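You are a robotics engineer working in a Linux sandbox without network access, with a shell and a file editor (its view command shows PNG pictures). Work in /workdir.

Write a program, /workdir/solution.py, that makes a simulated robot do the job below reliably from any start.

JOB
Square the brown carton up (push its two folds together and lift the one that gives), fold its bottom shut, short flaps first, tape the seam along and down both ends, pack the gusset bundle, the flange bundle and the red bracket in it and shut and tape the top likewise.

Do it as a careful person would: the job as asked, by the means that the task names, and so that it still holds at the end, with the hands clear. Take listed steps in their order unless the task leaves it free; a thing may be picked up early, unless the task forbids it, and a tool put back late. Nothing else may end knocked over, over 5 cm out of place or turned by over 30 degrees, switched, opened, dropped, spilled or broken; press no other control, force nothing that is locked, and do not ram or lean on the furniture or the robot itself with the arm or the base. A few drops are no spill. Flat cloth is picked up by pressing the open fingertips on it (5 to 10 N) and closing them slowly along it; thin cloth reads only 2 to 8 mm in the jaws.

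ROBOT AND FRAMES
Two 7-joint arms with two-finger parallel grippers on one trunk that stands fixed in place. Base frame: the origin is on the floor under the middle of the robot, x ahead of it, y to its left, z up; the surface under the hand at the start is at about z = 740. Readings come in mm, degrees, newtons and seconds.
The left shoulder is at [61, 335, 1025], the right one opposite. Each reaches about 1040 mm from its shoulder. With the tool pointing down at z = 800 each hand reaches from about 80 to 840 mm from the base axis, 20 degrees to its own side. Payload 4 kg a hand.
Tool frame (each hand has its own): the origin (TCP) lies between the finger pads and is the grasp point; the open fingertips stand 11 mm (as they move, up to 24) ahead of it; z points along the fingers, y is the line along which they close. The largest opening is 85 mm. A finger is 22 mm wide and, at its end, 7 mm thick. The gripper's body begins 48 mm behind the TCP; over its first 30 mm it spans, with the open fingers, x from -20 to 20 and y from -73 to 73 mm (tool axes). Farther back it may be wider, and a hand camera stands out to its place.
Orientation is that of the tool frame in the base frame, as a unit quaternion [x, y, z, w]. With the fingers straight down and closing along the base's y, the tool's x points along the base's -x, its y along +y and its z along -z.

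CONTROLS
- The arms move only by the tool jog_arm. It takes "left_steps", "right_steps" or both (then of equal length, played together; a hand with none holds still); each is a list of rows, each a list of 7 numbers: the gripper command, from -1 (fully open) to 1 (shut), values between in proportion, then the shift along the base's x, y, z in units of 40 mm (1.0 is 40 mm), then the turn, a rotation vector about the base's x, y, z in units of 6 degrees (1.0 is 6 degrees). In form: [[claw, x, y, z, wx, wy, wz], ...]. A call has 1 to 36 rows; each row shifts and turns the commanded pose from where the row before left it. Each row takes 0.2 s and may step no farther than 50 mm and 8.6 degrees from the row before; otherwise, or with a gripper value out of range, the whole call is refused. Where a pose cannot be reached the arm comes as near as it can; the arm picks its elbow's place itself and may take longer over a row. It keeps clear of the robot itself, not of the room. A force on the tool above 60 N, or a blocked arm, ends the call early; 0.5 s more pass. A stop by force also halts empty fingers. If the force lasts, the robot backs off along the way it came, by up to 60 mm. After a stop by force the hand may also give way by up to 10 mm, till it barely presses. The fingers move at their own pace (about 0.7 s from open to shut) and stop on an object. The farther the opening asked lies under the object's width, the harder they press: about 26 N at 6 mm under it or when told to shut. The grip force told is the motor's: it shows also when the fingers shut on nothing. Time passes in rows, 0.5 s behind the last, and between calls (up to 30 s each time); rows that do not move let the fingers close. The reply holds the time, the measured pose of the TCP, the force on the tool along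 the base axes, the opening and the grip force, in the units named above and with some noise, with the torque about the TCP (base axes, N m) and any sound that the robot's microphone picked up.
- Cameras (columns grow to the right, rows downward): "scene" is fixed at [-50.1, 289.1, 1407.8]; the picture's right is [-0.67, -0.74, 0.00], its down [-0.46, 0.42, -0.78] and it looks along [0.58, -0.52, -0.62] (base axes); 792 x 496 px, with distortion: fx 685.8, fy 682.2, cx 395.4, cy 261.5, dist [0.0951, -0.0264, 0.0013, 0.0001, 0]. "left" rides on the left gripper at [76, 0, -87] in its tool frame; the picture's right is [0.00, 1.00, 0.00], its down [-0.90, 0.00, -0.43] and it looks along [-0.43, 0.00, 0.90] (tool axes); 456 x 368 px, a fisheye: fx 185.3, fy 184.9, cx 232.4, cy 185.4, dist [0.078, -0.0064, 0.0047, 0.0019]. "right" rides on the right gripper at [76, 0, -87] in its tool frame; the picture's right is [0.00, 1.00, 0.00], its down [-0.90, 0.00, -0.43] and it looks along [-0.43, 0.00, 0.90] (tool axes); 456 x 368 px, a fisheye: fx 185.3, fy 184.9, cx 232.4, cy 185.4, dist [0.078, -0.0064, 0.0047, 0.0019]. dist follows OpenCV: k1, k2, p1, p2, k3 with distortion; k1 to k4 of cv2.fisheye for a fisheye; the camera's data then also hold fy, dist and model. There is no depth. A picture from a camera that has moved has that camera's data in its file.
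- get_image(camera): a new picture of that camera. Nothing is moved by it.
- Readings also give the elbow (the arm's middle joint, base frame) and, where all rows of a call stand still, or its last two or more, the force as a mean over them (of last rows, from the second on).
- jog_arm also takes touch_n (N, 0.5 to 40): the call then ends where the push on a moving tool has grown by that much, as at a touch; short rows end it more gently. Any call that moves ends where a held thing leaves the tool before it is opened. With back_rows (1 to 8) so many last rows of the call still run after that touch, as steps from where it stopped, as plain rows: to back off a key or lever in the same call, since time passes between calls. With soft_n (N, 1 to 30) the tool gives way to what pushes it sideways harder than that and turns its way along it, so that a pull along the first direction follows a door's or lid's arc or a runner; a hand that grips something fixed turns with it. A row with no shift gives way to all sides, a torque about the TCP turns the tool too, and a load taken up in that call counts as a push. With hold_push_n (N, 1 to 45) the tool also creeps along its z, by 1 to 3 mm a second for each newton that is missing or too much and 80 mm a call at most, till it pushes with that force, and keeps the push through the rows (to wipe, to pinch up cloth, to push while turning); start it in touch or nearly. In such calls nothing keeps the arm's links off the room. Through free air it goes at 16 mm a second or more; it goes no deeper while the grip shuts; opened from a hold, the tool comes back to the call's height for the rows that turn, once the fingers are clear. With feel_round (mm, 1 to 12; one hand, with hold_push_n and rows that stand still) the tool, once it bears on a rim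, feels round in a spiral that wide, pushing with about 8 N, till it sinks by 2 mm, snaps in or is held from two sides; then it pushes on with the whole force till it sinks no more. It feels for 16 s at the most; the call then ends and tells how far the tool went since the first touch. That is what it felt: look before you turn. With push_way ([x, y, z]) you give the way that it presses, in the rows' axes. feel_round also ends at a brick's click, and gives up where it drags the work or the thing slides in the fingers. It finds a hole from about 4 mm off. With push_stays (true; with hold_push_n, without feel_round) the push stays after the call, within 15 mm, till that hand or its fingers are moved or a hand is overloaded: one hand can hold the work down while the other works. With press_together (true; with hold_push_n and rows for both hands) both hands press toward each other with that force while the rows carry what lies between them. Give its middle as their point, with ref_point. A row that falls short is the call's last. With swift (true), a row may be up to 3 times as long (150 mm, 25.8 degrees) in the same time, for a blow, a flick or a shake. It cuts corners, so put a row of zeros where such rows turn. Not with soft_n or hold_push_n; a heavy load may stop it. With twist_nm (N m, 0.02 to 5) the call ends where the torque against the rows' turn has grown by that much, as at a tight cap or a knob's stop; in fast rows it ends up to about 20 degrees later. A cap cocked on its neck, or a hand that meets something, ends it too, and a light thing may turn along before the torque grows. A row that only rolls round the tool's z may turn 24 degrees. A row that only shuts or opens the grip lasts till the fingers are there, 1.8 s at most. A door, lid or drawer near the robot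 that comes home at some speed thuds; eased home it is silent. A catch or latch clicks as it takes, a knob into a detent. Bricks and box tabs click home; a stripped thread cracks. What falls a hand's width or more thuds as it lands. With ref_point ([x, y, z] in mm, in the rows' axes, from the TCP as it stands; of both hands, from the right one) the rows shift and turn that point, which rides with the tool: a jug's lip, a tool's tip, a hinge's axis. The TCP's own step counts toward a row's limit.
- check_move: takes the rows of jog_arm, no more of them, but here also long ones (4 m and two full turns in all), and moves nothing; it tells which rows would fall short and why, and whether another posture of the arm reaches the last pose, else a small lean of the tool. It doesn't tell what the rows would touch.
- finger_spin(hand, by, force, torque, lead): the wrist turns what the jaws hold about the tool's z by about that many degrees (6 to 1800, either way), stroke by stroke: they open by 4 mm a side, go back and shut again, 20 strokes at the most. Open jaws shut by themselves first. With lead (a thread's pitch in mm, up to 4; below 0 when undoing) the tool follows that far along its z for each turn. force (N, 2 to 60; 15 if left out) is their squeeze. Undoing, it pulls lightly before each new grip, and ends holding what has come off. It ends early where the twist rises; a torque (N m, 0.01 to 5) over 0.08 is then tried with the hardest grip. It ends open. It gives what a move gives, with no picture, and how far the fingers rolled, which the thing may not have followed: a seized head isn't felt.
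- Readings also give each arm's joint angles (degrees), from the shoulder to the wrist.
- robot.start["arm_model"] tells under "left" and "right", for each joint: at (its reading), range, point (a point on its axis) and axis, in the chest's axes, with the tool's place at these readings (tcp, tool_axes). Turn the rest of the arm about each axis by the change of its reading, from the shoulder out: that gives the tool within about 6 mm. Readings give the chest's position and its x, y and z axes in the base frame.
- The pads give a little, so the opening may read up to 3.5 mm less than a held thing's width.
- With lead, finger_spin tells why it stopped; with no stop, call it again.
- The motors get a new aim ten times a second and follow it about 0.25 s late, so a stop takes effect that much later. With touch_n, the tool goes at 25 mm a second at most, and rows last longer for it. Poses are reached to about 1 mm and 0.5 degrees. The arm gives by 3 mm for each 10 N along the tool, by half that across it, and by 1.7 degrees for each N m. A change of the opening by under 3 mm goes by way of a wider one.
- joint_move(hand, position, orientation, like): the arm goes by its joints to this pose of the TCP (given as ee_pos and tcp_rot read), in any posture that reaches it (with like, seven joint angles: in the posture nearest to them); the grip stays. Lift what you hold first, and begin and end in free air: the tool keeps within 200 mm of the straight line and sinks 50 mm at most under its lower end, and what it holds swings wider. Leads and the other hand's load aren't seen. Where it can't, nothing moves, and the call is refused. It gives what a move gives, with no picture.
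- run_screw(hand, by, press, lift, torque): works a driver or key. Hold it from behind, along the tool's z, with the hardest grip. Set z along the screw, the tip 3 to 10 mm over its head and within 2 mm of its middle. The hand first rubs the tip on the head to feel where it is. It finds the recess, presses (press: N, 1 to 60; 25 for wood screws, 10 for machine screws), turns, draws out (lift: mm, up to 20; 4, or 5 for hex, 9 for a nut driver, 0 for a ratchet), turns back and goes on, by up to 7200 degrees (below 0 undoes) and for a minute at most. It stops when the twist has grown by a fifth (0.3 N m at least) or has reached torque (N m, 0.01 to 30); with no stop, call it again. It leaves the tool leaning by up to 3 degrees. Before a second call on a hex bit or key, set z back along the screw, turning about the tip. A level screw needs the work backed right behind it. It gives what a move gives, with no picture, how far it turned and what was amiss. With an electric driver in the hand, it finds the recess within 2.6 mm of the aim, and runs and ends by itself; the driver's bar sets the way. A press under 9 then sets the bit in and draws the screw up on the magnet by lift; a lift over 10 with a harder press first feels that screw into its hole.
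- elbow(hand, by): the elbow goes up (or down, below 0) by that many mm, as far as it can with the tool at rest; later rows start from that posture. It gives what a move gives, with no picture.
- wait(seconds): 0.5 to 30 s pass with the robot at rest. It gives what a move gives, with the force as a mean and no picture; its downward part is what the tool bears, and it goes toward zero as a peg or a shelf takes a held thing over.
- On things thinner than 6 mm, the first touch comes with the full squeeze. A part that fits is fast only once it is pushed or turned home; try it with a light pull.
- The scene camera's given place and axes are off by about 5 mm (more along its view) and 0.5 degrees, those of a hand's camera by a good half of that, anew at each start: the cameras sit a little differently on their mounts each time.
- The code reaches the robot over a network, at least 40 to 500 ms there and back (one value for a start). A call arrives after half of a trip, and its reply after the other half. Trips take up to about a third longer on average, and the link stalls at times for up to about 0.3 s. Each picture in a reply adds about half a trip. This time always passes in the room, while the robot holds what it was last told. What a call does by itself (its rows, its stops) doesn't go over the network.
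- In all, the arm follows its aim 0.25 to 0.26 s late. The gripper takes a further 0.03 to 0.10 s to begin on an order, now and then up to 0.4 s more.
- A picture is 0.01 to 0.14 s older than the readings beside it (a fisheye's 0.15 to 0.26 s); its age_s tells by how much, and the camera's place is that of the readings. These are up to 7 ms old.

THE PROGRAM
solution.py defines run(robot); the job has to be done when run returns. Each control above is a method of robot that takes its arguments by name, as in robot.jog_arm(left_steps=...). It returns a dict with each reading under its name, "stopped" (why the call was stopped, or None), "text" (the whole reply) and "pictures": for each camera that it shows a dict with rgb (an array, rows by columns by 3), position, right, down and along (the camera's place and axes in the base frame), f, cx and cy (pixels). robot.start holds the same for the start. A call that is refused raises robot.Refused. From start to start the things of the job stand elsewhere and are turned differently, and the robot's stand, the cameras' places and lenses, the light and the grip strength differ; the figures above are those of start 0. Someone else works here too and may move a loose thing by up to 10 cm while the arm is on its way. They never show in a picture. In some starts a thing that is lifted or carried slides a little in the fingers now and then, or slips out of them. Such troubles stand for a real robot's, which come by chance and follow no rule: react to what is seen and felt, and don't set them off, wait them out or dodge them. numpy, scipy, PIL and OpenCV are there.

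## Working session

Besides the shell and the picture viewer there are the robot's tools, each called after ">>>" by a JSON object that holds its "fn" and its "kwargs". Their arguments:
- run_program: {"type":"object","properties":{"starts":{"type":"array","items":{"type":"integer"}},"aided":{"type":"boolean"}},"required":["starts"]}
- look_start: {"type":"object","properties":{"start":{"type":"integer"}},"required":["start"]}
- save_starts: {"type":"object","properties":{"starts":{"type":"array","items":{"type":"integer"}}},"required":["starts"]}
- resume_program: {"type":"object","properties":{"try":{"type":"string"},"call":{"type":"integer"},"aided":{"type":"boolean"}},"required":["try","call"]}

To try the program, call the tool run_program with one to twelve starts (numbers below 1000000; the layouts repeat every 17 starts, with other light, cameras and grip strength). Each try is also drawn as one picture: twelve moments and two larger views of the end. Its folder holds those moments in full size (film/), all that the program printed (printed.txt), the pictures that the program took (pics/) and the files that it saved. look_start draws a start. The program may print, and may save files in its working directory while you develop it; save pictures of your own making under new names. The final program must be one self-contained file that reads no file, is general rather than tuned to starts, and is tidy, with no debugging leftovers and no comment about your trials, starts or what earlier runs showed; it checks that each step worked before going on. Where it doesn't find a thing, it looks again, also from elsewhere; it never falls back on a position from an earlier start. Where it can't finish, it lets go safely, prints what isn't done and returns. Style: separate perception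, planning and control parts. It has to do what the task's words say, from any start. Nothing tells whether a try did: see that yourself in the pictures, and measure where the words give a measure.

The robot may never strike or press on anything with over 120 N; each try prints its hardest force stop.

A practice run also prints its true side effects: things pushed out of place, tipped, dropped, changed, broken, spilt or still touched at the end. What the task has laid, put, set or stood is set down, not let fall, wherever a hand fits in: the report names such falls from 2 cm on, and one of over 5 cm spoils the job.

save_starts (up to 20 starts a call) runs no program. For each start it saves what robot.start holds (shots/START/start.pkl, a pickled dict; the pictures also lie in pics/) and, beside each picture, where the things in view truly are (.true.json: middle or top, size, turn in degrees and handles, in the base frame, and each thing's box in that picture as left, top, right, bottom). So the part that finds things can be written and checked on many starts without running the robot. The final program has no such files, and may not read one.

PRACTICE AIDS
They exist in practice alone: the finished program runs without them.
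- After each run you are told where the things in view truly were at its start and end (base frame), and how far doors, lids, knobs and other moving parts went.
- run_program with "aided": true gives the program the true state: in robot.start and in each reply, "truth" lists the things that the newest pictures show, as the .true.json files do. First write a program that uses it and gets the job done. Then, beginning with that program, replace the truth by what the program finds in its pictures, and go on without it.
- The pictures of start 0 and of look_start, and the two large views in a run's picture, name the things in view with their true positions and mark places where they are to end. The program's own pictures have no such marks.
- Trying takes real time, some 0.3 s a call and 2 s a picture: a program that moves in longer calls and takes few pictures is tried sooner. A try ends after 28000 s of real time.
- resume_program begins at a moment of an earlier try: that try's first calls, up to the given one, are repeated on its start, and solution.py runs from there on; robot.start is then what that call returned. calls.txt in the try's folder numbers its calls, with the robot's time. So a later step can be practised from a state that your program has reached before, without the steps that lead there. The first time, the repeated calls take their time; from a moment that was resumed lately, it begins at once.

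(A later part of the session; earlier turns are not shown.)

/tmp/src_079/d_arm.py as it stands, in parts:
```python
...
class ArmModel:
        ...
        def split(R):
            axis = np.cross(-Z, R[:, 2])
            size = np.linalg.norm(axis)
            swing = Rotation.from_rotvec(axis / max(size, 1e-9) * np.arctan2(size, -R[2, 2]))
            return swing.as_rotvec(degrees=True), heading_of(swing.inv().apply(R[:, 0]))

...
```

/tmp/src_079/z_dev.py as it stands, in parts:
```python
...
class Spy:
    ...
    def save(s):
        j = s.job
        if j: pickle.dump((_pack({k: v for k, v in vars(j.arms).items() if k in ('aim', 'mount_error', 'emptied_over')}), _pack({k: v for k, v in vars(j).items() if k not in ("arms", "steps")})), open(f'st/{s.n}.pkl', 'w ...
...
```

View /workdir/runs/079_start200/film.png

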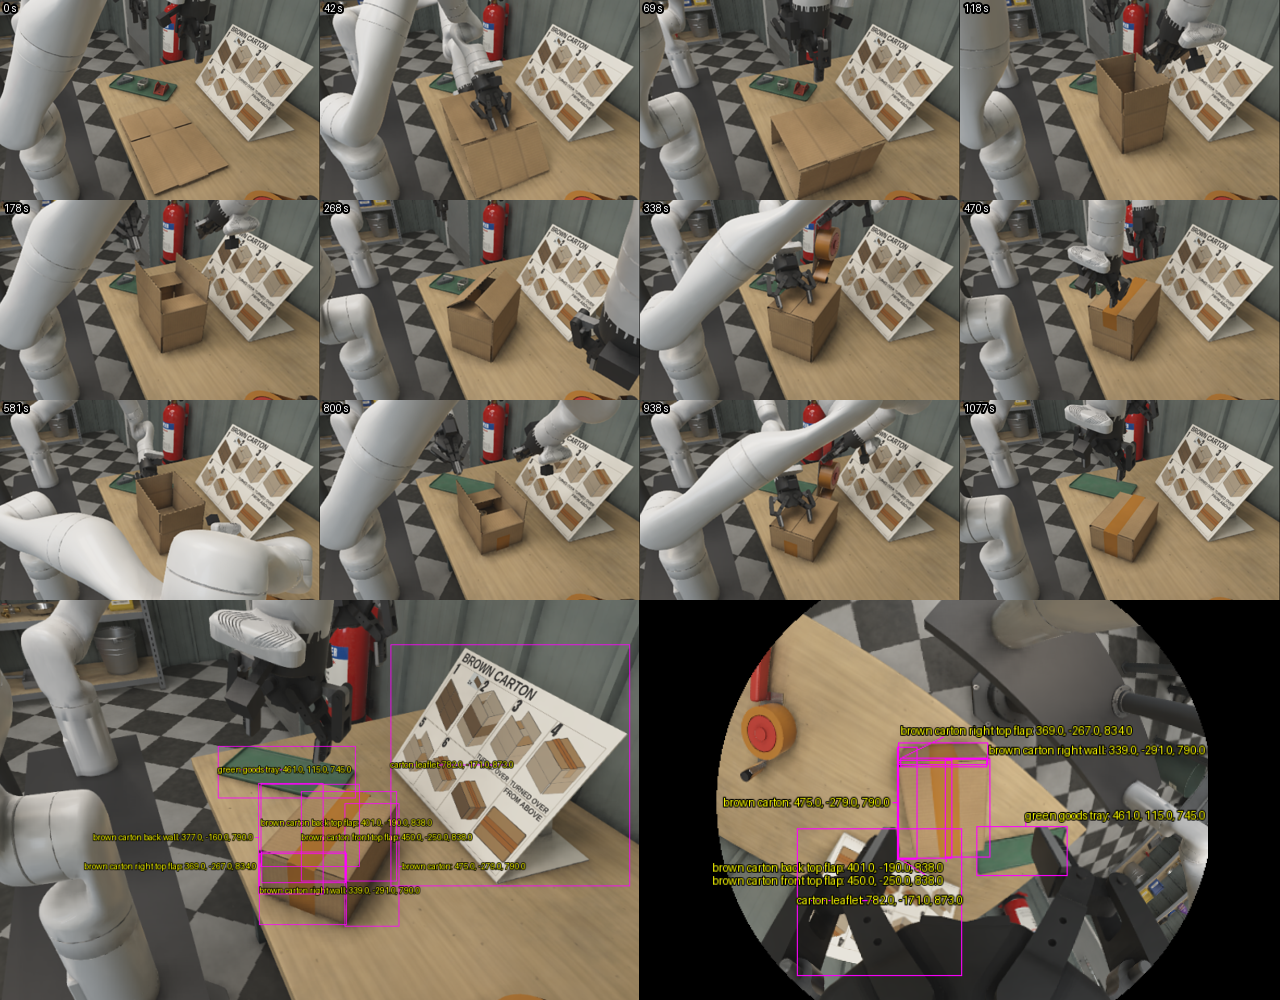

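```bash
cd /workdir; cat src/g_steps.py
```

```text
# =============================================================================================
# The job
# =============================================================================================
OTHER = {"left": "right", "right": "left"}
ATTEMPTS = 7

SEARCH_PATTERN = np.array([[0, 0, 0], [-30, 130, 0], [-30, -130, 0], [110, 0, 0], [-110, 0, 0],
                           [110, -260, 0], [110, 260, 0]])

# act() tries the step; done() looks whether it has worked; needed: later steps depend on it.
Step = namedtuple("Step", "name act done needed", defaults=[True])


class Worker:
    """What the parts of the job share: the arms, and the carton as it was last seen."""

    def __init__(self, robot):
        self.arms = Arms(robot)
        self.carton, self.shape = at_height(FOLDING_SPOT, LYING), None

    def search(self, hand, around, find, name):
        """Look down at a point, then at points beside it, till find(view, aside) succeeds."""
        for aside in SEARCH_PATTERN:
            pose = looking(self.arms.model[hand], around + aside)
            self.arms.prepare({OTHER[hand]: [parked(OTHER[hand], pose.p)], hand: [pose]})
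            found = find(self.arms.view(hand), aside)
            if found:
                return found
        raise Trouble(f"the {name} is not to be seen")

    def look_for_carton(self, *shapes, hand="right"):
        """Find the carton in one of these shapes, the likeliest first."""
        def find(view, aside):
            guess = Place(self.carton.origin + aside / 2, self.carton.yaw)
            return find_carton([view], guess, shapes, 90 if aside.any() else 30)

        self.carton, self.shape = self.search(hand, self.carton.origin, find, "carton")
        return self.shape

    def carton_stayed(self, *hands):
        """Look at the carton from where the hands are: is it about where it was thought to be?"""
        before = self.carton
        found = find_carton([self.arms.view(hand) for hand in hands], before, [self.shape])
        if not found:
            self.look_for_carton(self.shape, hand="left" if self.arms.holds("right") else "right")
            return False
        self.carton, self.shape = found[0], self.shape._replace(shear=found[1].shear)
        return self.carton.agrees(before, 15, 6)

    def reach_carton(self, plan, spot=None):
        """Bring the hands to the first of the steps plan(), once the carton is seen to stay."""
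        for _ in range(3):
            if spot:
                self.slide_to(spot)
            self.arms.prepare(in_turn(plan()))
            if self.carton_stayed(*plan()[0]):
                self.arms.go(plan()[0])
                return plan()[1:]
        raise Trouble("the carton does not stay where it was seen")

    def clamp(self, beside, tight):
        """Come down beside the carton's ends and press on them."""
        self.arms.descend(beside)
        self.arms.play(tight, speed=30)
        if min(END[hand] * self.arms.force(hand) @ self.carton.along for hand in HANDS) < 3:
            self.let_go()
            raise Trouble("the carton is not between the hands")

    def let_go(self):
        """Part the hands from the carton's ends and lift them past it."""
        left, right = (self.arms.pose(hand).p for hand in HANDS)
        between_hands = Place((left + right) / 2, heading_of(right - left))
        self.carton = at_height(between_hands, self.shape.stance)
        aims = dict(self.arms.aim)
        apart, above = ({hand: shifted(aims[hand], END[hand] * out * self.carton.along + up * Z)
                         for hand in HANDS} for out, up in ((25, 0), (45, 130)))
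        if self.arms.move(apart, speed=40):
            self.arms.go(apart)
        self.arms.go(above)

    def slide_to(self, spot):
        """Slide the standing carton to a spot, unless it is there."""
        goal = at_height(spot, self.shape.stance)
        if self.carton.agrees(goal, 20, 6):
            return
        beside, tight, *way = self.reach_carton(lambda: sliding(self.arms.model, self.carton, goal))
        self.clamp(beside, tight)
        self.arms.move(in_turn(way), speed=60, turn=20)
        self.let_go()


class Forming(Worker):
    """Squaring the carton, standing it up and turning it over, and folding its flaps."""

    def square(self):
        arms = self.arms
        if not self.shape:
            self.look_for_carton(FLAT)
        shear = self.shape.shear

        def plan():
            return [lifted(on_folds(self.carton, shear, -16, -16), 100),
                    on_folds(self.carton, shear, -9, -9), *squaring(self.carton, shear)[0]]

        beside, *raising = self.reach_carton(plan)
        stop = arms.move(beside, touch_n=9)
        if stop:
            if shear < 10:
                self.make_room("left" if "left hand" in stop else "right")
            raise Trouble("there was no room for the fingers beside a fold")
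        arms.play(on_folds(self.carton, shear, *((18, 13) if shear < 10 else (5, 2))), speed=25)
        arms.play(in_turn(raising[:3]), speed=40, rest=2)
        arms.play(in_turn(raising[3:]), speed=60)
        self.carton = squaring(self.carton, shear)[1]
        off_fold = shifted(raising[-1]["right"], 48 * Z + 15 * self.carton.along)
        arms.move({"right": off_fold}, speed=30)
        arms.move({"right": shifted(arms.aim["right"], 60 * Z),
                   "left": shifted(arms.aim["left"], 100 * Z - 30 * self.carton.along)})

    def make_room(self, hand):
        """Press on the flat carton and draw it away from what lies beside this hand's fold."""
        before, self.carton = self.carton, self.carton.moved(-16 * END[hand])
        self.arms.play(in_turn([lifted(self.arms.aim, 40), on_flat_carton(before, 15)]), rest=0)
        self.arms.play(in_turn([on_flat_carton(before, 0), on_flat_carton(self.carton, 0),
                                on_flat_carton(self.carton, 20)]), speed=20)

    def is_square(self):
        return self.look_for_carton(*ON_ITS_SIDE).shear > SQUARE_ENOUGH

    def carry(self, stages, spot=None):
        """Clamp the carton between the hands, take it through stages() and set it down."""
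        def clamps(stage, half):
            return both_hands(clamp_from_side, stage[0], half, *stage[1:])

        def plan():
            first, *others = stages()
            return [lifted(clamps((*first[:2], first[2] + 15), 145), 110), clamps(first, 135),
                    *[clamps(stage, 105) for stage in (first, *others)]]

        beside, tight, *way, down = self.reach_carton(plan, spot)
        self.clamp(beside, tight)
        if not self.arms.move(in_turn(way), turn=28):
            self.arms.move(down, speed=15, touch_n=4)
        self.let_go()

    def stand_up(self):
        if self.shape.shear < SQUARE_ENOUGH:
            self.square()
        else:
            self.carry(lambda: standing_up(self.carton, self.shape.shear))

    def is_inverted(self):
        return self.look_for_carton(Shape(INVERTED), *ON_ITS_SIDE).stance == INVERTED

    def turn_over(self):
        if self.shape.stance == LYING:
            self.stand_up()
        else:
            self.carry(lambda: turning_over(self.carton), FOLDING_SPOT)

    def is_upright(self):
        return self.look_for_carton(Shape(UPRIGHT), shut(INVERTED), shut(LYING)).stance == UPRIGHT

    def fold(self, on_flap, start, angle, rest):
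        """Fold two facing flaps past `rest`, hold them there to set the creases, and let go."""
        def steps(first, last):
            angles = np.linspace(first, last, int(abs(last - first) / 12) + 2)
            return [both_hands(on_flap, self.carton, a) for a in angles]

        def plan():
            beside = both_hands(on_flap, self.carton, start, 20)
            return [lifted(beside, 95), beside, *steps(start, angle)]

        beside, *folding = self.reach_carton(plan, FOLDING_SPOT)
        self.arms.descend(beside)
        self.arms.play(in_turn(folding), speed=60)
        self.arms.wait(20)
        self.arms.move(in_turn(steps(angle, rest - 10)), speed=60)
        self.arms.move(lifted(self.arms.aim, 90), speed=150)

    def fold_short(self):
        """The top flaps are not pushed as deep as the bottom ones, for the goods lie under them."""
        deepest = 160 if self.shape.stance == INVERTED else 144
        self.fold(on_short_flap, np.clip(self.shape.short, 0, 70), deepest, SHORT_REST)

    def short_are_folded(self):
        shapes = [Shape(self.shape.stance, 90, short) for short in (SHORT_REST, 60, 30, 0)]
        return self.look_for_carton(*shapes).short > SHORT_REST - 12

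    def fold_long(self):
        self.fold(on_long_flap, np.clip(self.shape.long, 0, 30), 96, LONG_REST)

    def long_are_folded(self):
        shapes = [Shape(self.shape.stance, 90, SHORT_REST, long) for long in (LONG_REST, 25, 0)]
        return self.look_for_carton(*shapes).long > LONG_REST - 11


class Taping(Worker):
    """Taking the tape gun, running it over the seam and putting it back."""

    def __init__(self, robot):
        super().__init__(robot)
        self.gun_near = GUN_SIDE    # where to look for the gun
        self.gun_home = None        # where it was taken from, till it is seen to lie there again
        self.hold = None
        self.light_gap = 20.0
        self.taped = set()          # the stances in which a strip has been laid in one piece

    def tape(self):
        self.return_gun()
        self.slide_to(TAPING_SPOT)
        place, lie = self.look_for_gun()
        if lie is not FACE_UP:
            self.gun_home = place
            raise Trouble("the tape gun does not lie face up")
        place = self.take_gun(place, lie)
        try:
            self.bring_gun_to_seam(place)
            self.lay_tape()
            self.bring_gun_from_seam()
        except Trouble:
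            self.withdraw()
            raise
        self.put_gun_down()

    def is_taped(self):
        """Look at the seam from above and from both ends; a glare hides tape only in one view."""
        ajar = [Shape(self.shape.stance, 90, SHORT_REST, long) for long in (LONG_REST, 75)]
        shape = self.look_for_carton(shut(self.shape.stance), *ajar)
        if not (shape.shut and shape.stance in self.taped):
            return False
        from_above = tape_contrasts([self.arms.view("right")], self.carton)
        self.reach_carton(lambda: [both_hands(clamp_from_above, self.carton, 130, 150, FULL_GAP)])
        from_ends = tape_contrasts([self.arms.view(hand) for hand in HANDS], self.carton)
        return np.maximum(from_above, from_ends).min() >= TAPE_CONTRAST

    def return_gun(self):
        """If the gun has fallen, bring it back to where it lay, and right it there."""
        for _ in range(4):
            astray = self.gun_astray()
            if not astray:
                return
            place, lie = astray
            if lie is FACE_UP or not place.agrees(self.gun_home, 90, 35):
                self.fetch_gun(place, lie)
            elif lie is FACE_DOWN:
                self.turn_gun_over(place)
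            else:
                self.tip_gun_over(place, lie)
        raise Trouble("the tape gun does not come to lie as it lay")

    def gun_is_back(self):
        return not self.gun_astray()

    def gun_astray(self):
        """The gun's place and lie, unless it lies as it was found."""
        found = self.gun_home and self.look_for_gun()
        return self.gun_home and found

    def look_for_gun(self):
        found = self.search("right", self.gun_near, lambda view, _: find_gun(view), "tape gun")
        self.note_gun(*found)
        return found

    def note_gun(self, place, lie):
        self.gun_near = place.origin
        if self.gun_home and lie is FACE_UP and place.agrees(self.gun_home, 25, 15):
            self.gun_home = None

    def fetch_gun(self, place, lie):
        place = self.take_gun(place, lie)
        if self.arms.holds("right") and place.agrees(self.gun_home, 250, 70):
            way = skimming(place, gun_hanging(self.gun_home, self.hold), self.hold)
            self.arms.move({"right": way}, speed=150, turn=30)
        self.put_gun_down()

    def tip_gun_over(self, place, lie):
        _, beside, pushed = way = way_to_tip_gun(place, lie)
        self.arms.prepare({"right": way})
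        self.arms.descend({"right": beside})
        self.arms.move({"right": pushed}, touch_n=9)

    def turn_gun_over(self, place):
        """Turn the gun that lies face down over, end over end, and leave it where it belongs."""
        arms, model = self.arms, self.arms.model["right"]
        (on_end, *lifting), flight, laying = way_to_turn_gun(model, place, self.gun_home)
        arms.prepare({"right": [shifted(on_end, 90 * Z)._replace(gap=GUN_GAP), on_end, *lifting,
                                *flight, *laying]})
        arms.descend({"right": on_end})
        self.grip_lightly()
        arms.move({"right": lifting}, speed=80)
        arms.grip("right", 0)
        arms.move({"right": flight}, speed=150, turn=30)
        if arms.holds("right"):
            arms.move({"right": shifted(laying[0], -50 * Z)}, speed=25, touch_n=2)
            arms.grip("right", self.light_gap)
            height = arms.aim["right"].p[2]
            laying = [shifted(pose, min(0.0, height - pose.p[2]) * Z) for pose in laying]
            arms.move({"right": laying}, speed=60)
        arms.grip("right", GUN_GAP)
        self.gun_near = arms.emptied_over["right"]

    def take_gun(self, place, lie):
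        """Lift the gun by its handle just off the bench. Returns where it lay."""
        arms, taking = self.arms, partial(taking_gun, as_if_face_up(place, lie))
        slant = arms.model["right"].easiest(taking, (GRIP_SLANT, 10, 0, -12), 12)
        arms.prepare({"left": [parked("left", arms.model["right"].wrist(taking(slant)[0]))]})
        arms.prepare({"right": taking(slant)})
        found = find_gun_again(arms.view("right"), place)
        if not found:
            raise Trouble("the tape gun is no longer where it was seen")
        place = as_if_face_up(*found)
        _, near, on_handle, *lifting = taking_gun(place, slant)
        arms.go({"right": near})
        arms.descend({"right": on_handle})
        self.grip_lightly()
        self.gun_home, self.hold = self.gun_home or place, gun_hold(HELD_SLANT, *ON_HANDLE)
        arms.move({"right": lifting}, speed=60)
        arms.grip("right", 0)
        self.see_hold()
        return place

    def grip_lightly(self):
        gap = self.light_gap
        for _ in range(3):
            self.arms.grip("right", gap)
            if self.arms.squeeze("right") > 7:
                self.light_gap = gap
                return
            gap -= 0.3 * (9 - self.arms.squeeze("right"))
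        self.arms.grip("right", GUN_GAP)
        raise Trouble("the tape gun's handle is not between the fingers")

    def see_hold(self):
        """Look how the gun sits in the hand. Returns whether it is seen there."""
        hold = self.arms.holds("right") and find_hold(self.arms.view("right"))
        self.hold = hold or self.hold
        return bool(hold)

    def put_gun_down(self):
        """Lay the gun where it was taken from, if the hand still has it."""
        arms = self.arms
        if not self.hold:
            return

        def on_tip(share):
            hanging = hand_on_gun(gun_hanging(self.gun_home, self.hold), self.hold)
            pitch = share * max(0.0, slant_of(self.hold) - GRIP_SLANT)
            return hand_on_gun(gun_on_tip(self.gun_home, pitch), self.hold)._replace(R=hanging.R)

        if arms.holds("right") and np.linalg.norm(arms.aim["right"].p - on_tip(1).p) > 45:
            arms.rise("right", height=GUN_FLIGHT_HEIGHT)
            arms.go({"right": arms.model["right"].raised(on_tip(1), GUN_FLIGHT_HEIGHT)}, turn=30)
            arms.go({"right": shifted(on_tip(1), 35 * Z)})
        if arms.holds("right"):
            self.see_hold()
            arms.go({"right": shifted(on_tip(1), 15 * Z)})
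        if arms.holds("right"):
            arms.move({"right": shifted(on_tip(1), -2 * Z)}, speed=30)
            arms.grip("right", self.light_gap)
            arms.move({"right": [on_tip(share) for share in (0.7, 0.4, 0.2, 0.05)]}, speed=50)
        arms.grip("right", GUN_GAP)
        self.hold, self.gun_near = None, arms.emptied_over["right"]
        if arms.aim["right"].p[2] < BENCH + 100:
            arms.move({"right": shifted(arms.aim["right"], -110 * arms.aim["right"].R[:, 2])})
            found = find_gun_again(arms.view("right"), self.gun_home)
            if found:
                self.note_gun(*found)

    def withdraw(self):
        """Take the gun off the carton, and then the left hand that may be pinning it."""
        arms, hold = self.arms, self.hold
        arms.take_aim_from_readings("right")
        aim = arms.aim["right"]
        along, _, up = self.carton.local(aim.p + aim.R @ hold.R.T @ (ROLLER - hold.p))
        away = shifted(aim, np.clip(along / 6, -20, 20) * self.carton.along + 10 * Z)
        arms.move({"right": [away, shifted(away, Z * max(0.0, 110 - up))]}, speed=60)
        arms.rise("left")

    def hold_shut(self, along):
        """Press both long flaps down with the left hand; that also pins the carton."""
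        up = -6
        for _ in range(6):
            self.arms.play({"left": holding_down(self.carton, along, up)}, speed=50)
            push = self.arms.force("left")[2]
            if push > 14:
                return
            up -= np.clip(17 - push, 2, 8)
        raise Trouble("the left hand does not find the carton's top")

    def leave_top(self, along):
        for up, across in ((30, 0), (60, -130)):
            self.arms.go({"left": holding_down(self.carton, along, up, across)}, speed=100)

    def bring_gun_to_seam(self, place):
        arms = self.arms
        self.reach_carton(lambda: [{"left": looking(arms.model["left"], self.carton.origin)}])
        if not self.carton.agrees(at_height(TAPING_SPOT, self.shape.stance), 30, 8):
            raise Trouble("the carton has been moved from where it is to be taped")
        arms.prepare({"left": [holding_down(self.carton, 75, 70, -150),
                               holding_down(self.carton, 75, -20)]})
        way = [hand_for_roll(self.carton, roll, self.hold) for roll in TO_SEAM]
        if arms.holds("right"):
            arms.move({"right": [*way_to_carton(place, self.carton, self.hold), way[0]]},
                      speed=150, turn=30, rest=0)
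        if not arms.holds("right"):
            raise Trouble("the tape gun has slipped out of the hand")
        arms.go({"right": way[0]}, turn=30)
        arms.swing_elbow("right", TAPING_SWIVEL)
        arms.play({"right": way[1:]}, speed=150, turn=30)
        if not self.see_hold() or slant_of(self.hold) < 35:
            raise Trouble("the tape gun does not sit in the fingers as it should")
        arms.go({"right": hand_for_roll(self.carton, TO_SEAM[-1], self.hold)})

    def lay_tape(self):
        arms = self.arms
        arms.go({"left": holding_down(self.carton, 75, 70)})
        self.hold_shut(75)
        arms.wait(1.5)
        roller = Roller(arms, self.carton, self.hold, TO_SEAM[-1])
        roller.press(*FIRST_TAIL)
        arms.heard = ""
        roller.press(*OVER_FIRST_EDGE)
        self.leave_top(75)
        roller.press(*ALONG_SEAM)
        roller.glide(*TO_EDGE)
        arms.go({"left": holding_down(self.carton, 0, 30)})
        self.hold_shut(0)
        roller.glide(*ROUND_EDGE)
        roller.press(*DOWN_SECOND_END)
        if "snap" not in arms.heard:
            self.taped.add(self.shape.stance)
        roller.press(*SECOND_TAIL)
        arms.heard = ""
        for roll in CUTTING:
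            roller.press(roll)
            if "snap" in arms.heard:
                break
        roller.glide(FROM_SEAM[0], rest=0)

    def bring_gun_from_seam(self):
        arms = self.arms
        arms.take_aim_from_readings("right")
        arms.play({"right": [hand_for_roll(self.carton, FROM_SEAM[1], self.hold),
                             *way_to_carton(self.gun_home, self.carton, self.hold)[::-1]]},
                  speed=150, turn=30)
        self.leave_top(0)


class Packing(Worker):
    """Taking the goods and setting them in the carton."""

    def __init__(self, robot):
        super().__init__(robot)
        self.filled = {good.colour: 0.0 for good in GOODS}      # areas seen in the carton
        self.dropped = {}                                       # where a good left the hand

    def pack(self, good):
        self.slide_to(FOLDING_SPOT)
        place, side = self.take_good(good)

        def in_carton(up):
            return in_slot(good, self.carton, side, up)

        try:
            for _ in range(3):
                self.arms.go({"left": in_carton(200)})
                if self.carton_stayed("left"):
                    break
        except Trouble:
            self.set_down(good, partial(on_good, good, place))
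            raise
        self.set_down(good, in_carton)

    def is_packed(self, good):
        self.look_for_carton(Shape(UPRIGHT), hand="left")
        area = area_packed(good.colour, self.arms.view("left"), self.carton)
        if area < self.filled[good.colour] + 600:
            return False
        self.filled[good.colour] = area
        return True

    def take_good(self, good):
        arms, model = self.arms, self.arms.model["left"]

        def find(view, _=None):
            return find_good(good, view, self.carton, self.dropped.get(good))

        for _ in range(3):
            place = self.search("left", self.dropped.get(good, GOODS_SIDE), find, good.name)
            place, side, path = way_to_pack(model, good, place, self.carton)
            arms.prepare({"left": path})
            seen = find(arms.view("left"))
            if seen and good.symmetric:
                seen = Place(seen.origin, nearest_turn(seen.yaw, place.yaw, 180))
            if seen and seen.agrees(place, 15, 8):
                break
        else:
            raise Trouble(f"the {good.name} does not stay where it was seen")
        arms.go({"left": on_good(good, seen, 45, 72)})
        arms.descend({"left": on_good(good, seen)})
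        arms.grip("left", 0, rest=5)
        if not arms.holds("left"):
            raise Trouble(f"the {good.name} is not between the fingers")
        arms.move({"left": [on_good(good, seen, 50),
                            model.raised(on_good(good, seen), CARRY_HEIGHT)]})
        return seen, side

    def set_down(self, good, pose_at):
        """Lower the good through pose_at(height) till it touches, and leave it there."""
        arms = self.arms
        if arms.holds("left"):
            arms.go({"left": pose_at(200)})
        if arms.holds("left"):
            arms.move({"left": [pose_at(95), pose_at(30)]}, speed=80)
        if arms.holds("left"):
            arms.move({"left": pose_at(-8)}, speed=25, touch_n=5)
            letting_go = shifted(arms.aim["left"], Z)._replace(gap=arms.gap("left") + 11)
            arms.move({"left": letting_go}, rest=4)
        else:
            print(f"The {good.name} has slipped out of the hand.")
            self.dropped[good] = arms.emptied_over["left"]
        arms.move({"left": shifted(arms.aim["left"], -60 * arms.aim["left"].R[:, 2])}, speed=60)
        arms.go({"left": pose_at(200)}, rest=3)


class Job(Forming, Taping, Packing):
    def steps(self):
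        return [Step("square the carton up", self.square, self.is_square),
                Step("stand it bottom up", self.stand_up, self.is_inverted),
                *self.closing("bottom"),
                Step("turn it over", self.turn_over, self.is_upright),
                *[Step(f"pack the {good.name}", partial(self.pack, good),
                       partial(self.is_packed, good)) for good in GOODS],
                *self.closing("top")]

    def closing(self, end):
        return [Step(f"fold the short {end} flaps", self.fold_short, self.short_are_folded),
                Step(f"fold the long {end} flaps", self.fold_long, self.long_are_folded),
                Step(f"tape the {end}", self.tape, self.is_taped),
                Step(f"put the tape gun back after the {end}", self.return_gun, self.gun_is_back,
                     needed=False)]

    def attempt(self, step, part):
        """Run a part of a step, once the gun is out of the hand. Trouble ends with the hands up."""
        try:
            self.put_gun_down()
            return part()
        except (Trouble, self.arms.robot.Refused) as trouble:
            print(f"Trying to {step.name}: {trouble}.")
            self.arms.rise(*HANDS)
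            return False

    def perform(self, step):
        for _ in range(ATTEMPTS):
            self.attempt(step, step.act)
            if self.attempt(step, step.done):
                return True
            print(f"Not yet done: {step.name}.")
        return False


def run(robot):
    job = Job(robot)
    undone = []
    for step in job.steps():
        if any(earlier.needed for earlier in undone) or not job.perform(step):
            undone.append(step)
    job.arms.rise(*HANDS)
    if undone:
        print("Not done: " + ", ".join(step.name for step in undone) + ".")
    else:
        print("The carton is packed, shut and taped.")
```

```bash
cd /workdir; cat > /tmp/mont.py <<'E'
import sys,glob
from PIL import Image, ImageDraw
out=sys.argv[1]; cols=int(sys.argv[2]); w=int(sys.argv[3]); files=sys.argv[4:]
ims=[Image.open(f).convert('RGB') for f in files]
h=int(w*max(i.height/i.width for i in ims))
rows=(len(ims)+cols-1)//cols
M=Image.new('RGB',(cols*w,rows*h))
for k,(f,i) in enumerate(zip(files,ims)):
    j=i.resize((w,int(w*i.height/i.width)))
    ImageDraw.Draw(j).text((3,3),'/'.join(f.split('/')[-3:]).replace('start',''),fill=(255,255,0))
    M.paste(j,((k%cols)*w,(k//cols)*h))
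M.save(out)
E
python3 /tmp/mont.py /tmp/ends079.png 3 528 $(for n in 200 201 202 203 204 205 206 207 208 209 210 211; do ls runs/079_start$n/film/11_*; done); grep -n "" runs/079_start209/calls.txt | sed -n 170,240p | cut -c1-220; ls runs/079_start209/pics | tr '\n' ' '
```

```text
170:170 479.8 s jog_arm
171:171 481.4 s jog_arm
172:172 481.5 s get_image
173:173 481.7 s get_image
174:174 484.9 s jog_arm
175:175 490.7 s jog_arm
176:176 492.9 s jog_arm
177:177 494.2 s jog_arm
178:178 496.2 s jog_arm
179:179 498.0 s jog_arm
180:180 498.8 s jog_arm
181:181 502.5 s joint_move
182:182 508.0 s jog_arm
183:183 508.1 s get_image
184:184 513.0 s jog_arm
185:185 514.6 s jog_arm
186:186 514.8 s get_image
187:187 515.0 s get_image
188:188 518.1 s jog_arm
189:189 523.2 s jog_arm
190:190 525.2 s jog_arm
191:191 527.6 s jog_arm
192:192 529.6 s jog_arm
193:193 531.5 s jog_arm
194:194 532.3 s jog_arm
195:195 535.5 s joint_move
196:196 537.4 s jog_arm
197:197 539.0 s jog_arm
198:198 539.1 s get_image
199:199 539.3 s get_image
200:200 542.1 s jog_arm
201:201 547.9 s jog_arm
202:202 550.1 s jog_arm
203:203 551.8 s jog_arm
204:204 553.8 s jog_arm
205:205 555.6 s jog_arm
206:206 559.3 s joint_move
207:207 564.7 s jog_arm
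208:208 564.9 s get_image
209:209 571.5 s joint_move
210:210 575.0 s jog_arm
211:211 576.6 s jog_arm
212:212 576.7 s get_image
213:213 576.9 s get_image
214:214 579.7 s jog_arm
215:215 581.2 s jog_arm
216:216 587.0 s jog_arm
217:217 589.2 s jog_arm
218:218 597.0 s jog_arm
219:219 603.0 s jog_arm
220:220 605.2 s jog_arm
221:221 607.3 s jog_arm
222:222 609.1 s jog_arm
223:223 610.6 s jog_arm
224:224 615.1 s jog_arm
225:225 615.2 s get_image
226:226 619.0 s joint_move
227:227 621.0 s jog_arm
228:228 621.0 s get_image
229:229 631.7 s joint_move
230:230 632.7 s jog_arm
231:231 634.9 s jog_arm
232:232 635.0 s get_image
233:233 638.1 s jog_arm
234:234 641.1 s jog_arm
235:235 643.3 s jog_arm
236:236 646.9 s jog_arm
237:237 651.8 s jog_arm
238:238 651.9 s get_image
239:239 654.1 s jog_arm
240:240 657.7 s jog_arm
000_left.json 000_left.png 000_right.json 000_right.png 000_scene.json 000_scene.png 006_right.json 006_right.png 010_left.json 010_left.png 011_right.json 011_right.png 028_right.json 028_right.png 034_left.json 034_left.png 035_right.json 035_right.png 050_right.json 050_right.png 054_left.json 054_left.png 055_right.json 055_right.png 068_right.json 068_right.png 070_left.json 070_left.png 071_right.json 071_right.png 082_right.json 082_right.png 086_left.json 086_left.png 087_right.json 087_right.png 099_right.json 099_right.png 104_right.json 104_right.png 112_right.json 112_right.png 115_left.json 115_left.png 124_right.json 124_right.png 168_right.json 168_right.png 176_right.json 176_right.png 180_right.json 180_right.png 181_right.json 181_right.png 186_left.json 186_left.png 187_right.json 187_right.png 189_left.json 189_left.png 190_right.json 190_right.png 195_left.json 195_left.png 196_right.json 196_right.png 208_left.json 208_left.png 209_right.json 209_right.png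 220_right.json 220_right.png 223_left.json 223_left.png 224_right.json 224_right.png 236_left.json 236_left.png 237_right.json 237_right.png 247_right.json 247_right.png 251_left.json 251_left.png 252_right.json 252_right.png 266_right.json 266_right.png 269_left.json 269_left.png 273_left.json 273_left.png 280_left.json 280_left.png 289_left.json 289_left.png 290_left.json 290_left.png 292_left.json 292_left.png 296_left.json 296_left.png 302_left.json 302_left.png 312_left.json 312_left.png 313_left.json 313_left.png 315_left.json 315_left.png 318_left.json 318_left.png 324_left.json 324_left.png 334_left.json 334_left.png 335_left.json 335_left.png 338_left.json 338_left.png 339_right.json 339_right.png 349_right.json 349_right.png 353_left.json 353_left.png 354_right.json 354_right.png 364_right.json 364_right.png 367_left.json 367_left.png 368_right.json 368_right.png 379_right.json 379_right.png 384_right.json 384_right.png 390_right.json 390_right.png 393_left.json 393_left.png 402_right.json 402_right.png 444_right.json 444_right.png 452_right.json 452_right.png 456_right.json 456_right.png 457_right.json 457_right.png 462_left.json 462_left.png 463_right.json 463_right.png 465_left.json 465_left.png 466_right.json 466_right.png 
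```

View /tmp/ends079.png

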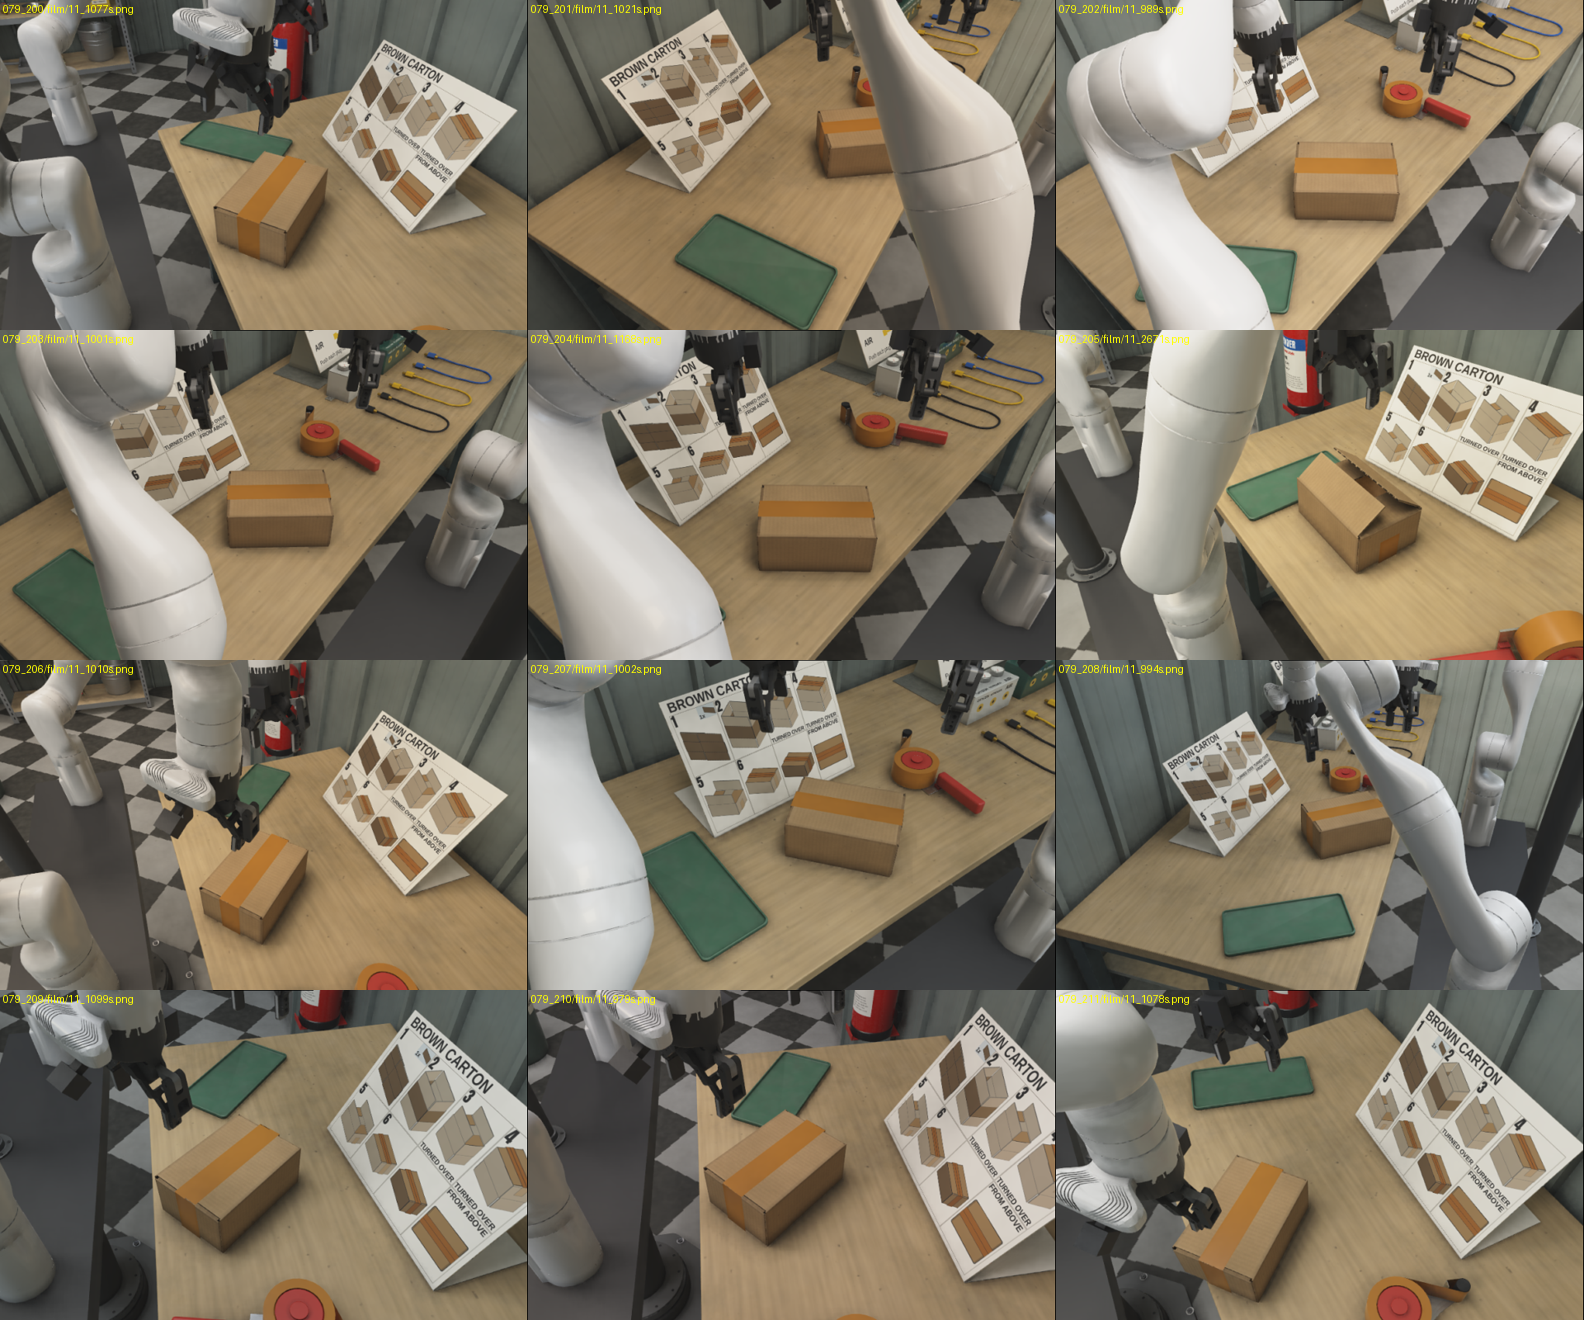

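```bash
cd /workdir; python3 /tmp/mont.py /tmp/ends079b.png 6 300 $(for n in 200 201 202 203 204 206 207 208 209 210 211; do ls runs/079_start$n/pics/*.png | tail -2; done)
python3 /tmp/mont.py /tmp/t209.png 4 400 runs/079_start209/pics/{189_left,190_right,195_left,196_right,208_left,209_right,220_right,223_left,224_right,236_left,237_right,247_right,251_left,252_right,266_right,269_left}.png
```

```text
(no output)
```

View /tmp/ends079b.png

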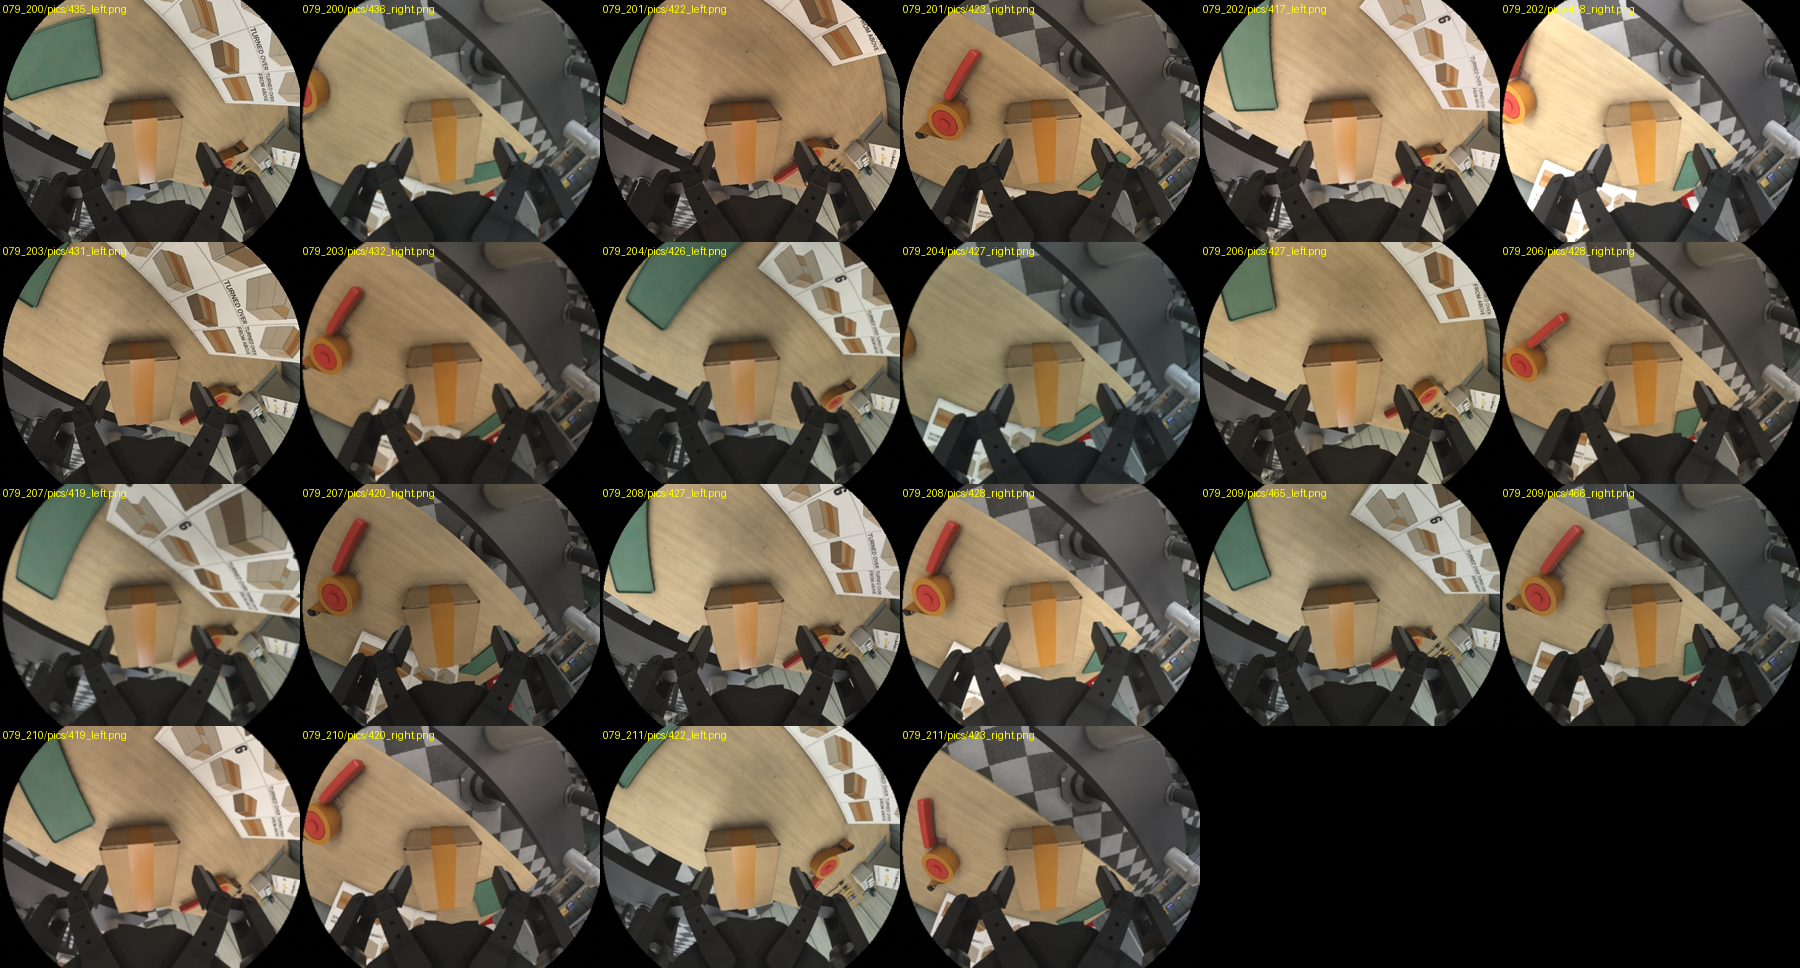

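View /tmp/t209.png

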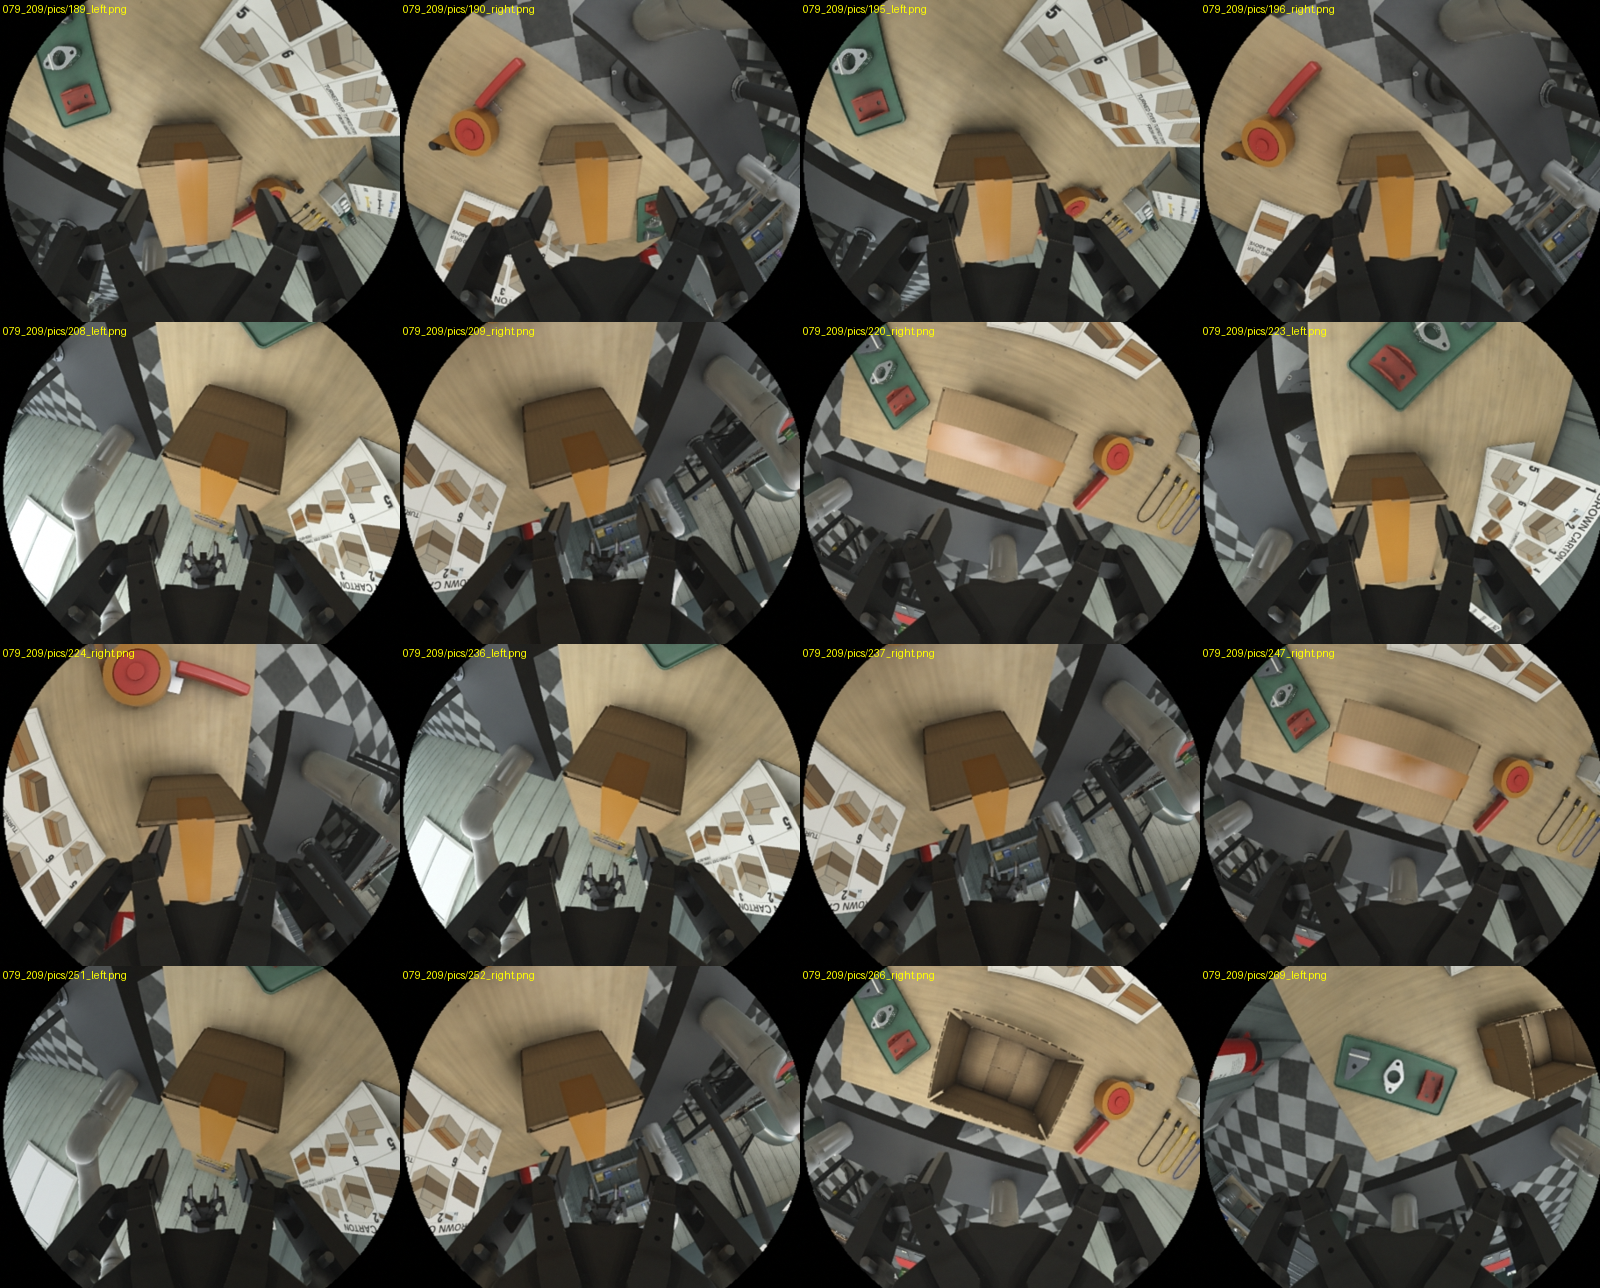

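```bash
cd /workdir; ls runs/079_start205/pics/*.png | sed 's/.*\///;s/.png//' | head -90 | tr '\n' ' '; sed -n 95,200p runs/079_start205/calls.txt | tr '\n' ';'
```

```text
000_left 000_right 000_scene 006_right 010_left 011_right 028_right 035_left 036_right 049_right 054_left 055_right 071_right 075_left 076_right 088_right 090_left 091_right 1000_right 1002_right 1009_right 1013_right 1015_right 1017_right 1019_right 1021_right 1024_right 102_right 1031_right 1034_right 1041_right 1043_right 1050_right 1052_right 1056_right 1062_right 1064_right 1071_right 1074_right 1076_right 1078_right 107_left 1085_right 1087_right 108_right 1095_right 1097_right 1101_right 1107_right 1109_right 1116_right 1119_right 1121_right 1123_right 1125_right 1132_right 1134_right 1136_right 1143_right 1145_right 1152_right 1155_right 1159_right 1165_right 1167_right 1174_right 1177_right 1179_right 1181_right 1183_right 1191_right 1193_right 1195_right 1202_right 1204_right 120_right 1211_right 1213_right 1219_right 1225_right 1227_right 1234_right 1238_right 1240_right 1242_right 1244_right 1247_right 1254_right 125_right 132_right 95 317.8 s get_image;96 320.0 s jog_arm;97 323.7 s jog_arm;98 325.7 s jog_arm;99 328.8 s jog_arm;100 330.7 s jog_arm;101 330.9 s get_image;102 334.5 s jog_arm;103 334.6 s get_image;104 337.6 s jog_arm;105 339.9 s jog_arm;106 341.6 s jog_arm;107 347.3 s jog_arm;108 348.8 s jog_arm;109 353.0 s jog_arm;110 353.2 s get_image;111 355.1 s jog_arm;112 357.2 s jog_arm;113 360.1 s jog_arm;114 361.6 s jog_arm;115 363.0 s jog_arm;116 365.2 s wait;117 368.0 s jog_arm;118 370.9 s jog_arm;119 373.1 s jog_arm;120 375.3 s jog_arm;121 377.4 s jog_arm;122 379.2 s jog_arm;123 381.6 s jog_arm;124 384.2 s jog_arm;125 386.1 s jog_arm;126 388.8 s jog_arm;127 390.7 s jog_arm;128 394.4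 s jog_arm;129 398.5 s jog_arm;130 403.1 s jog_arm;131 410.9 s jog_arm;132 412.9 s jog_arm;133 415.0 s jog_arm;134 416.5 s jog_arm;135 418.0 s jog_arm;136 422.4 s jog_arm;137 424.5 s jog_arm;138 426.4 s jog_arm;139 428.9 s jog_arm;140 431.7 s jog_arm;141 433.6 s jog_arm;142 438.5 s jog_arm;143 440.4 s jog_arm;144 442.9 s jog_arm;145 444.8 s jog_arm;146 447.3 s jog_arm;147 449.6 s jog_arm;148 453.7 s jog_arm;149 458.6 s jog_arm;150 460.1 s jog_arm;151 462.3 s jog_arm;152 466.8 s jog_arm;153 466.9 s get_image;154 468.1 s get_image;155 475.7 s joint_move;156 478.3 s jog_arm;157 479.9 s jog_arm;158 480.1 s get_image;159 480.3 s get_image;160 483.2 s jog_arm;161 483.4 s get_image;162 483.6 s get_image;163 484.8 s jog_arm;164 489.4 s jog_arm;165 489.5 s get_image;166 491.8 s jog_arm;167 491.9 s get_image;168 495.3 s jog_arm;169 495.4 s get_image;170 498.9 s jog_arm;171 499.1 s get_image;172 501.5 s jog_arm;173 501.7 s get_image;174 508.0 s joint_move;175 509.4 s jog_arm;176 509.6 s get_image;177 514.8 s jog_arm;178 515.0 s get_image;179 518.1 s jog_arm;180 523.7 s joint_move;181 524.9 s jog_arm;182 527.2 s jog_arm;183 527.4 s get_image;184 529.5 s jog_arm;185 533.2 s jog_arm;186 535.2 s jog_arm;187 538.3 s jog_arm;188 540.0 s jog_arm;189 540.1 s get_image;190 543.7 s jog_arm;191 543.9 s get_image;192 546.0 s jog_arm;193 547.9 s jog_arm;194 549.6 s jog_arm;195 553.2 s jog_arm;196 555.3 s jog_arm;197 557.8 s jog_arm;198 558.0 s get_image;199 560.2 s jog_arm;200 562.5 s jog_arm;
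```

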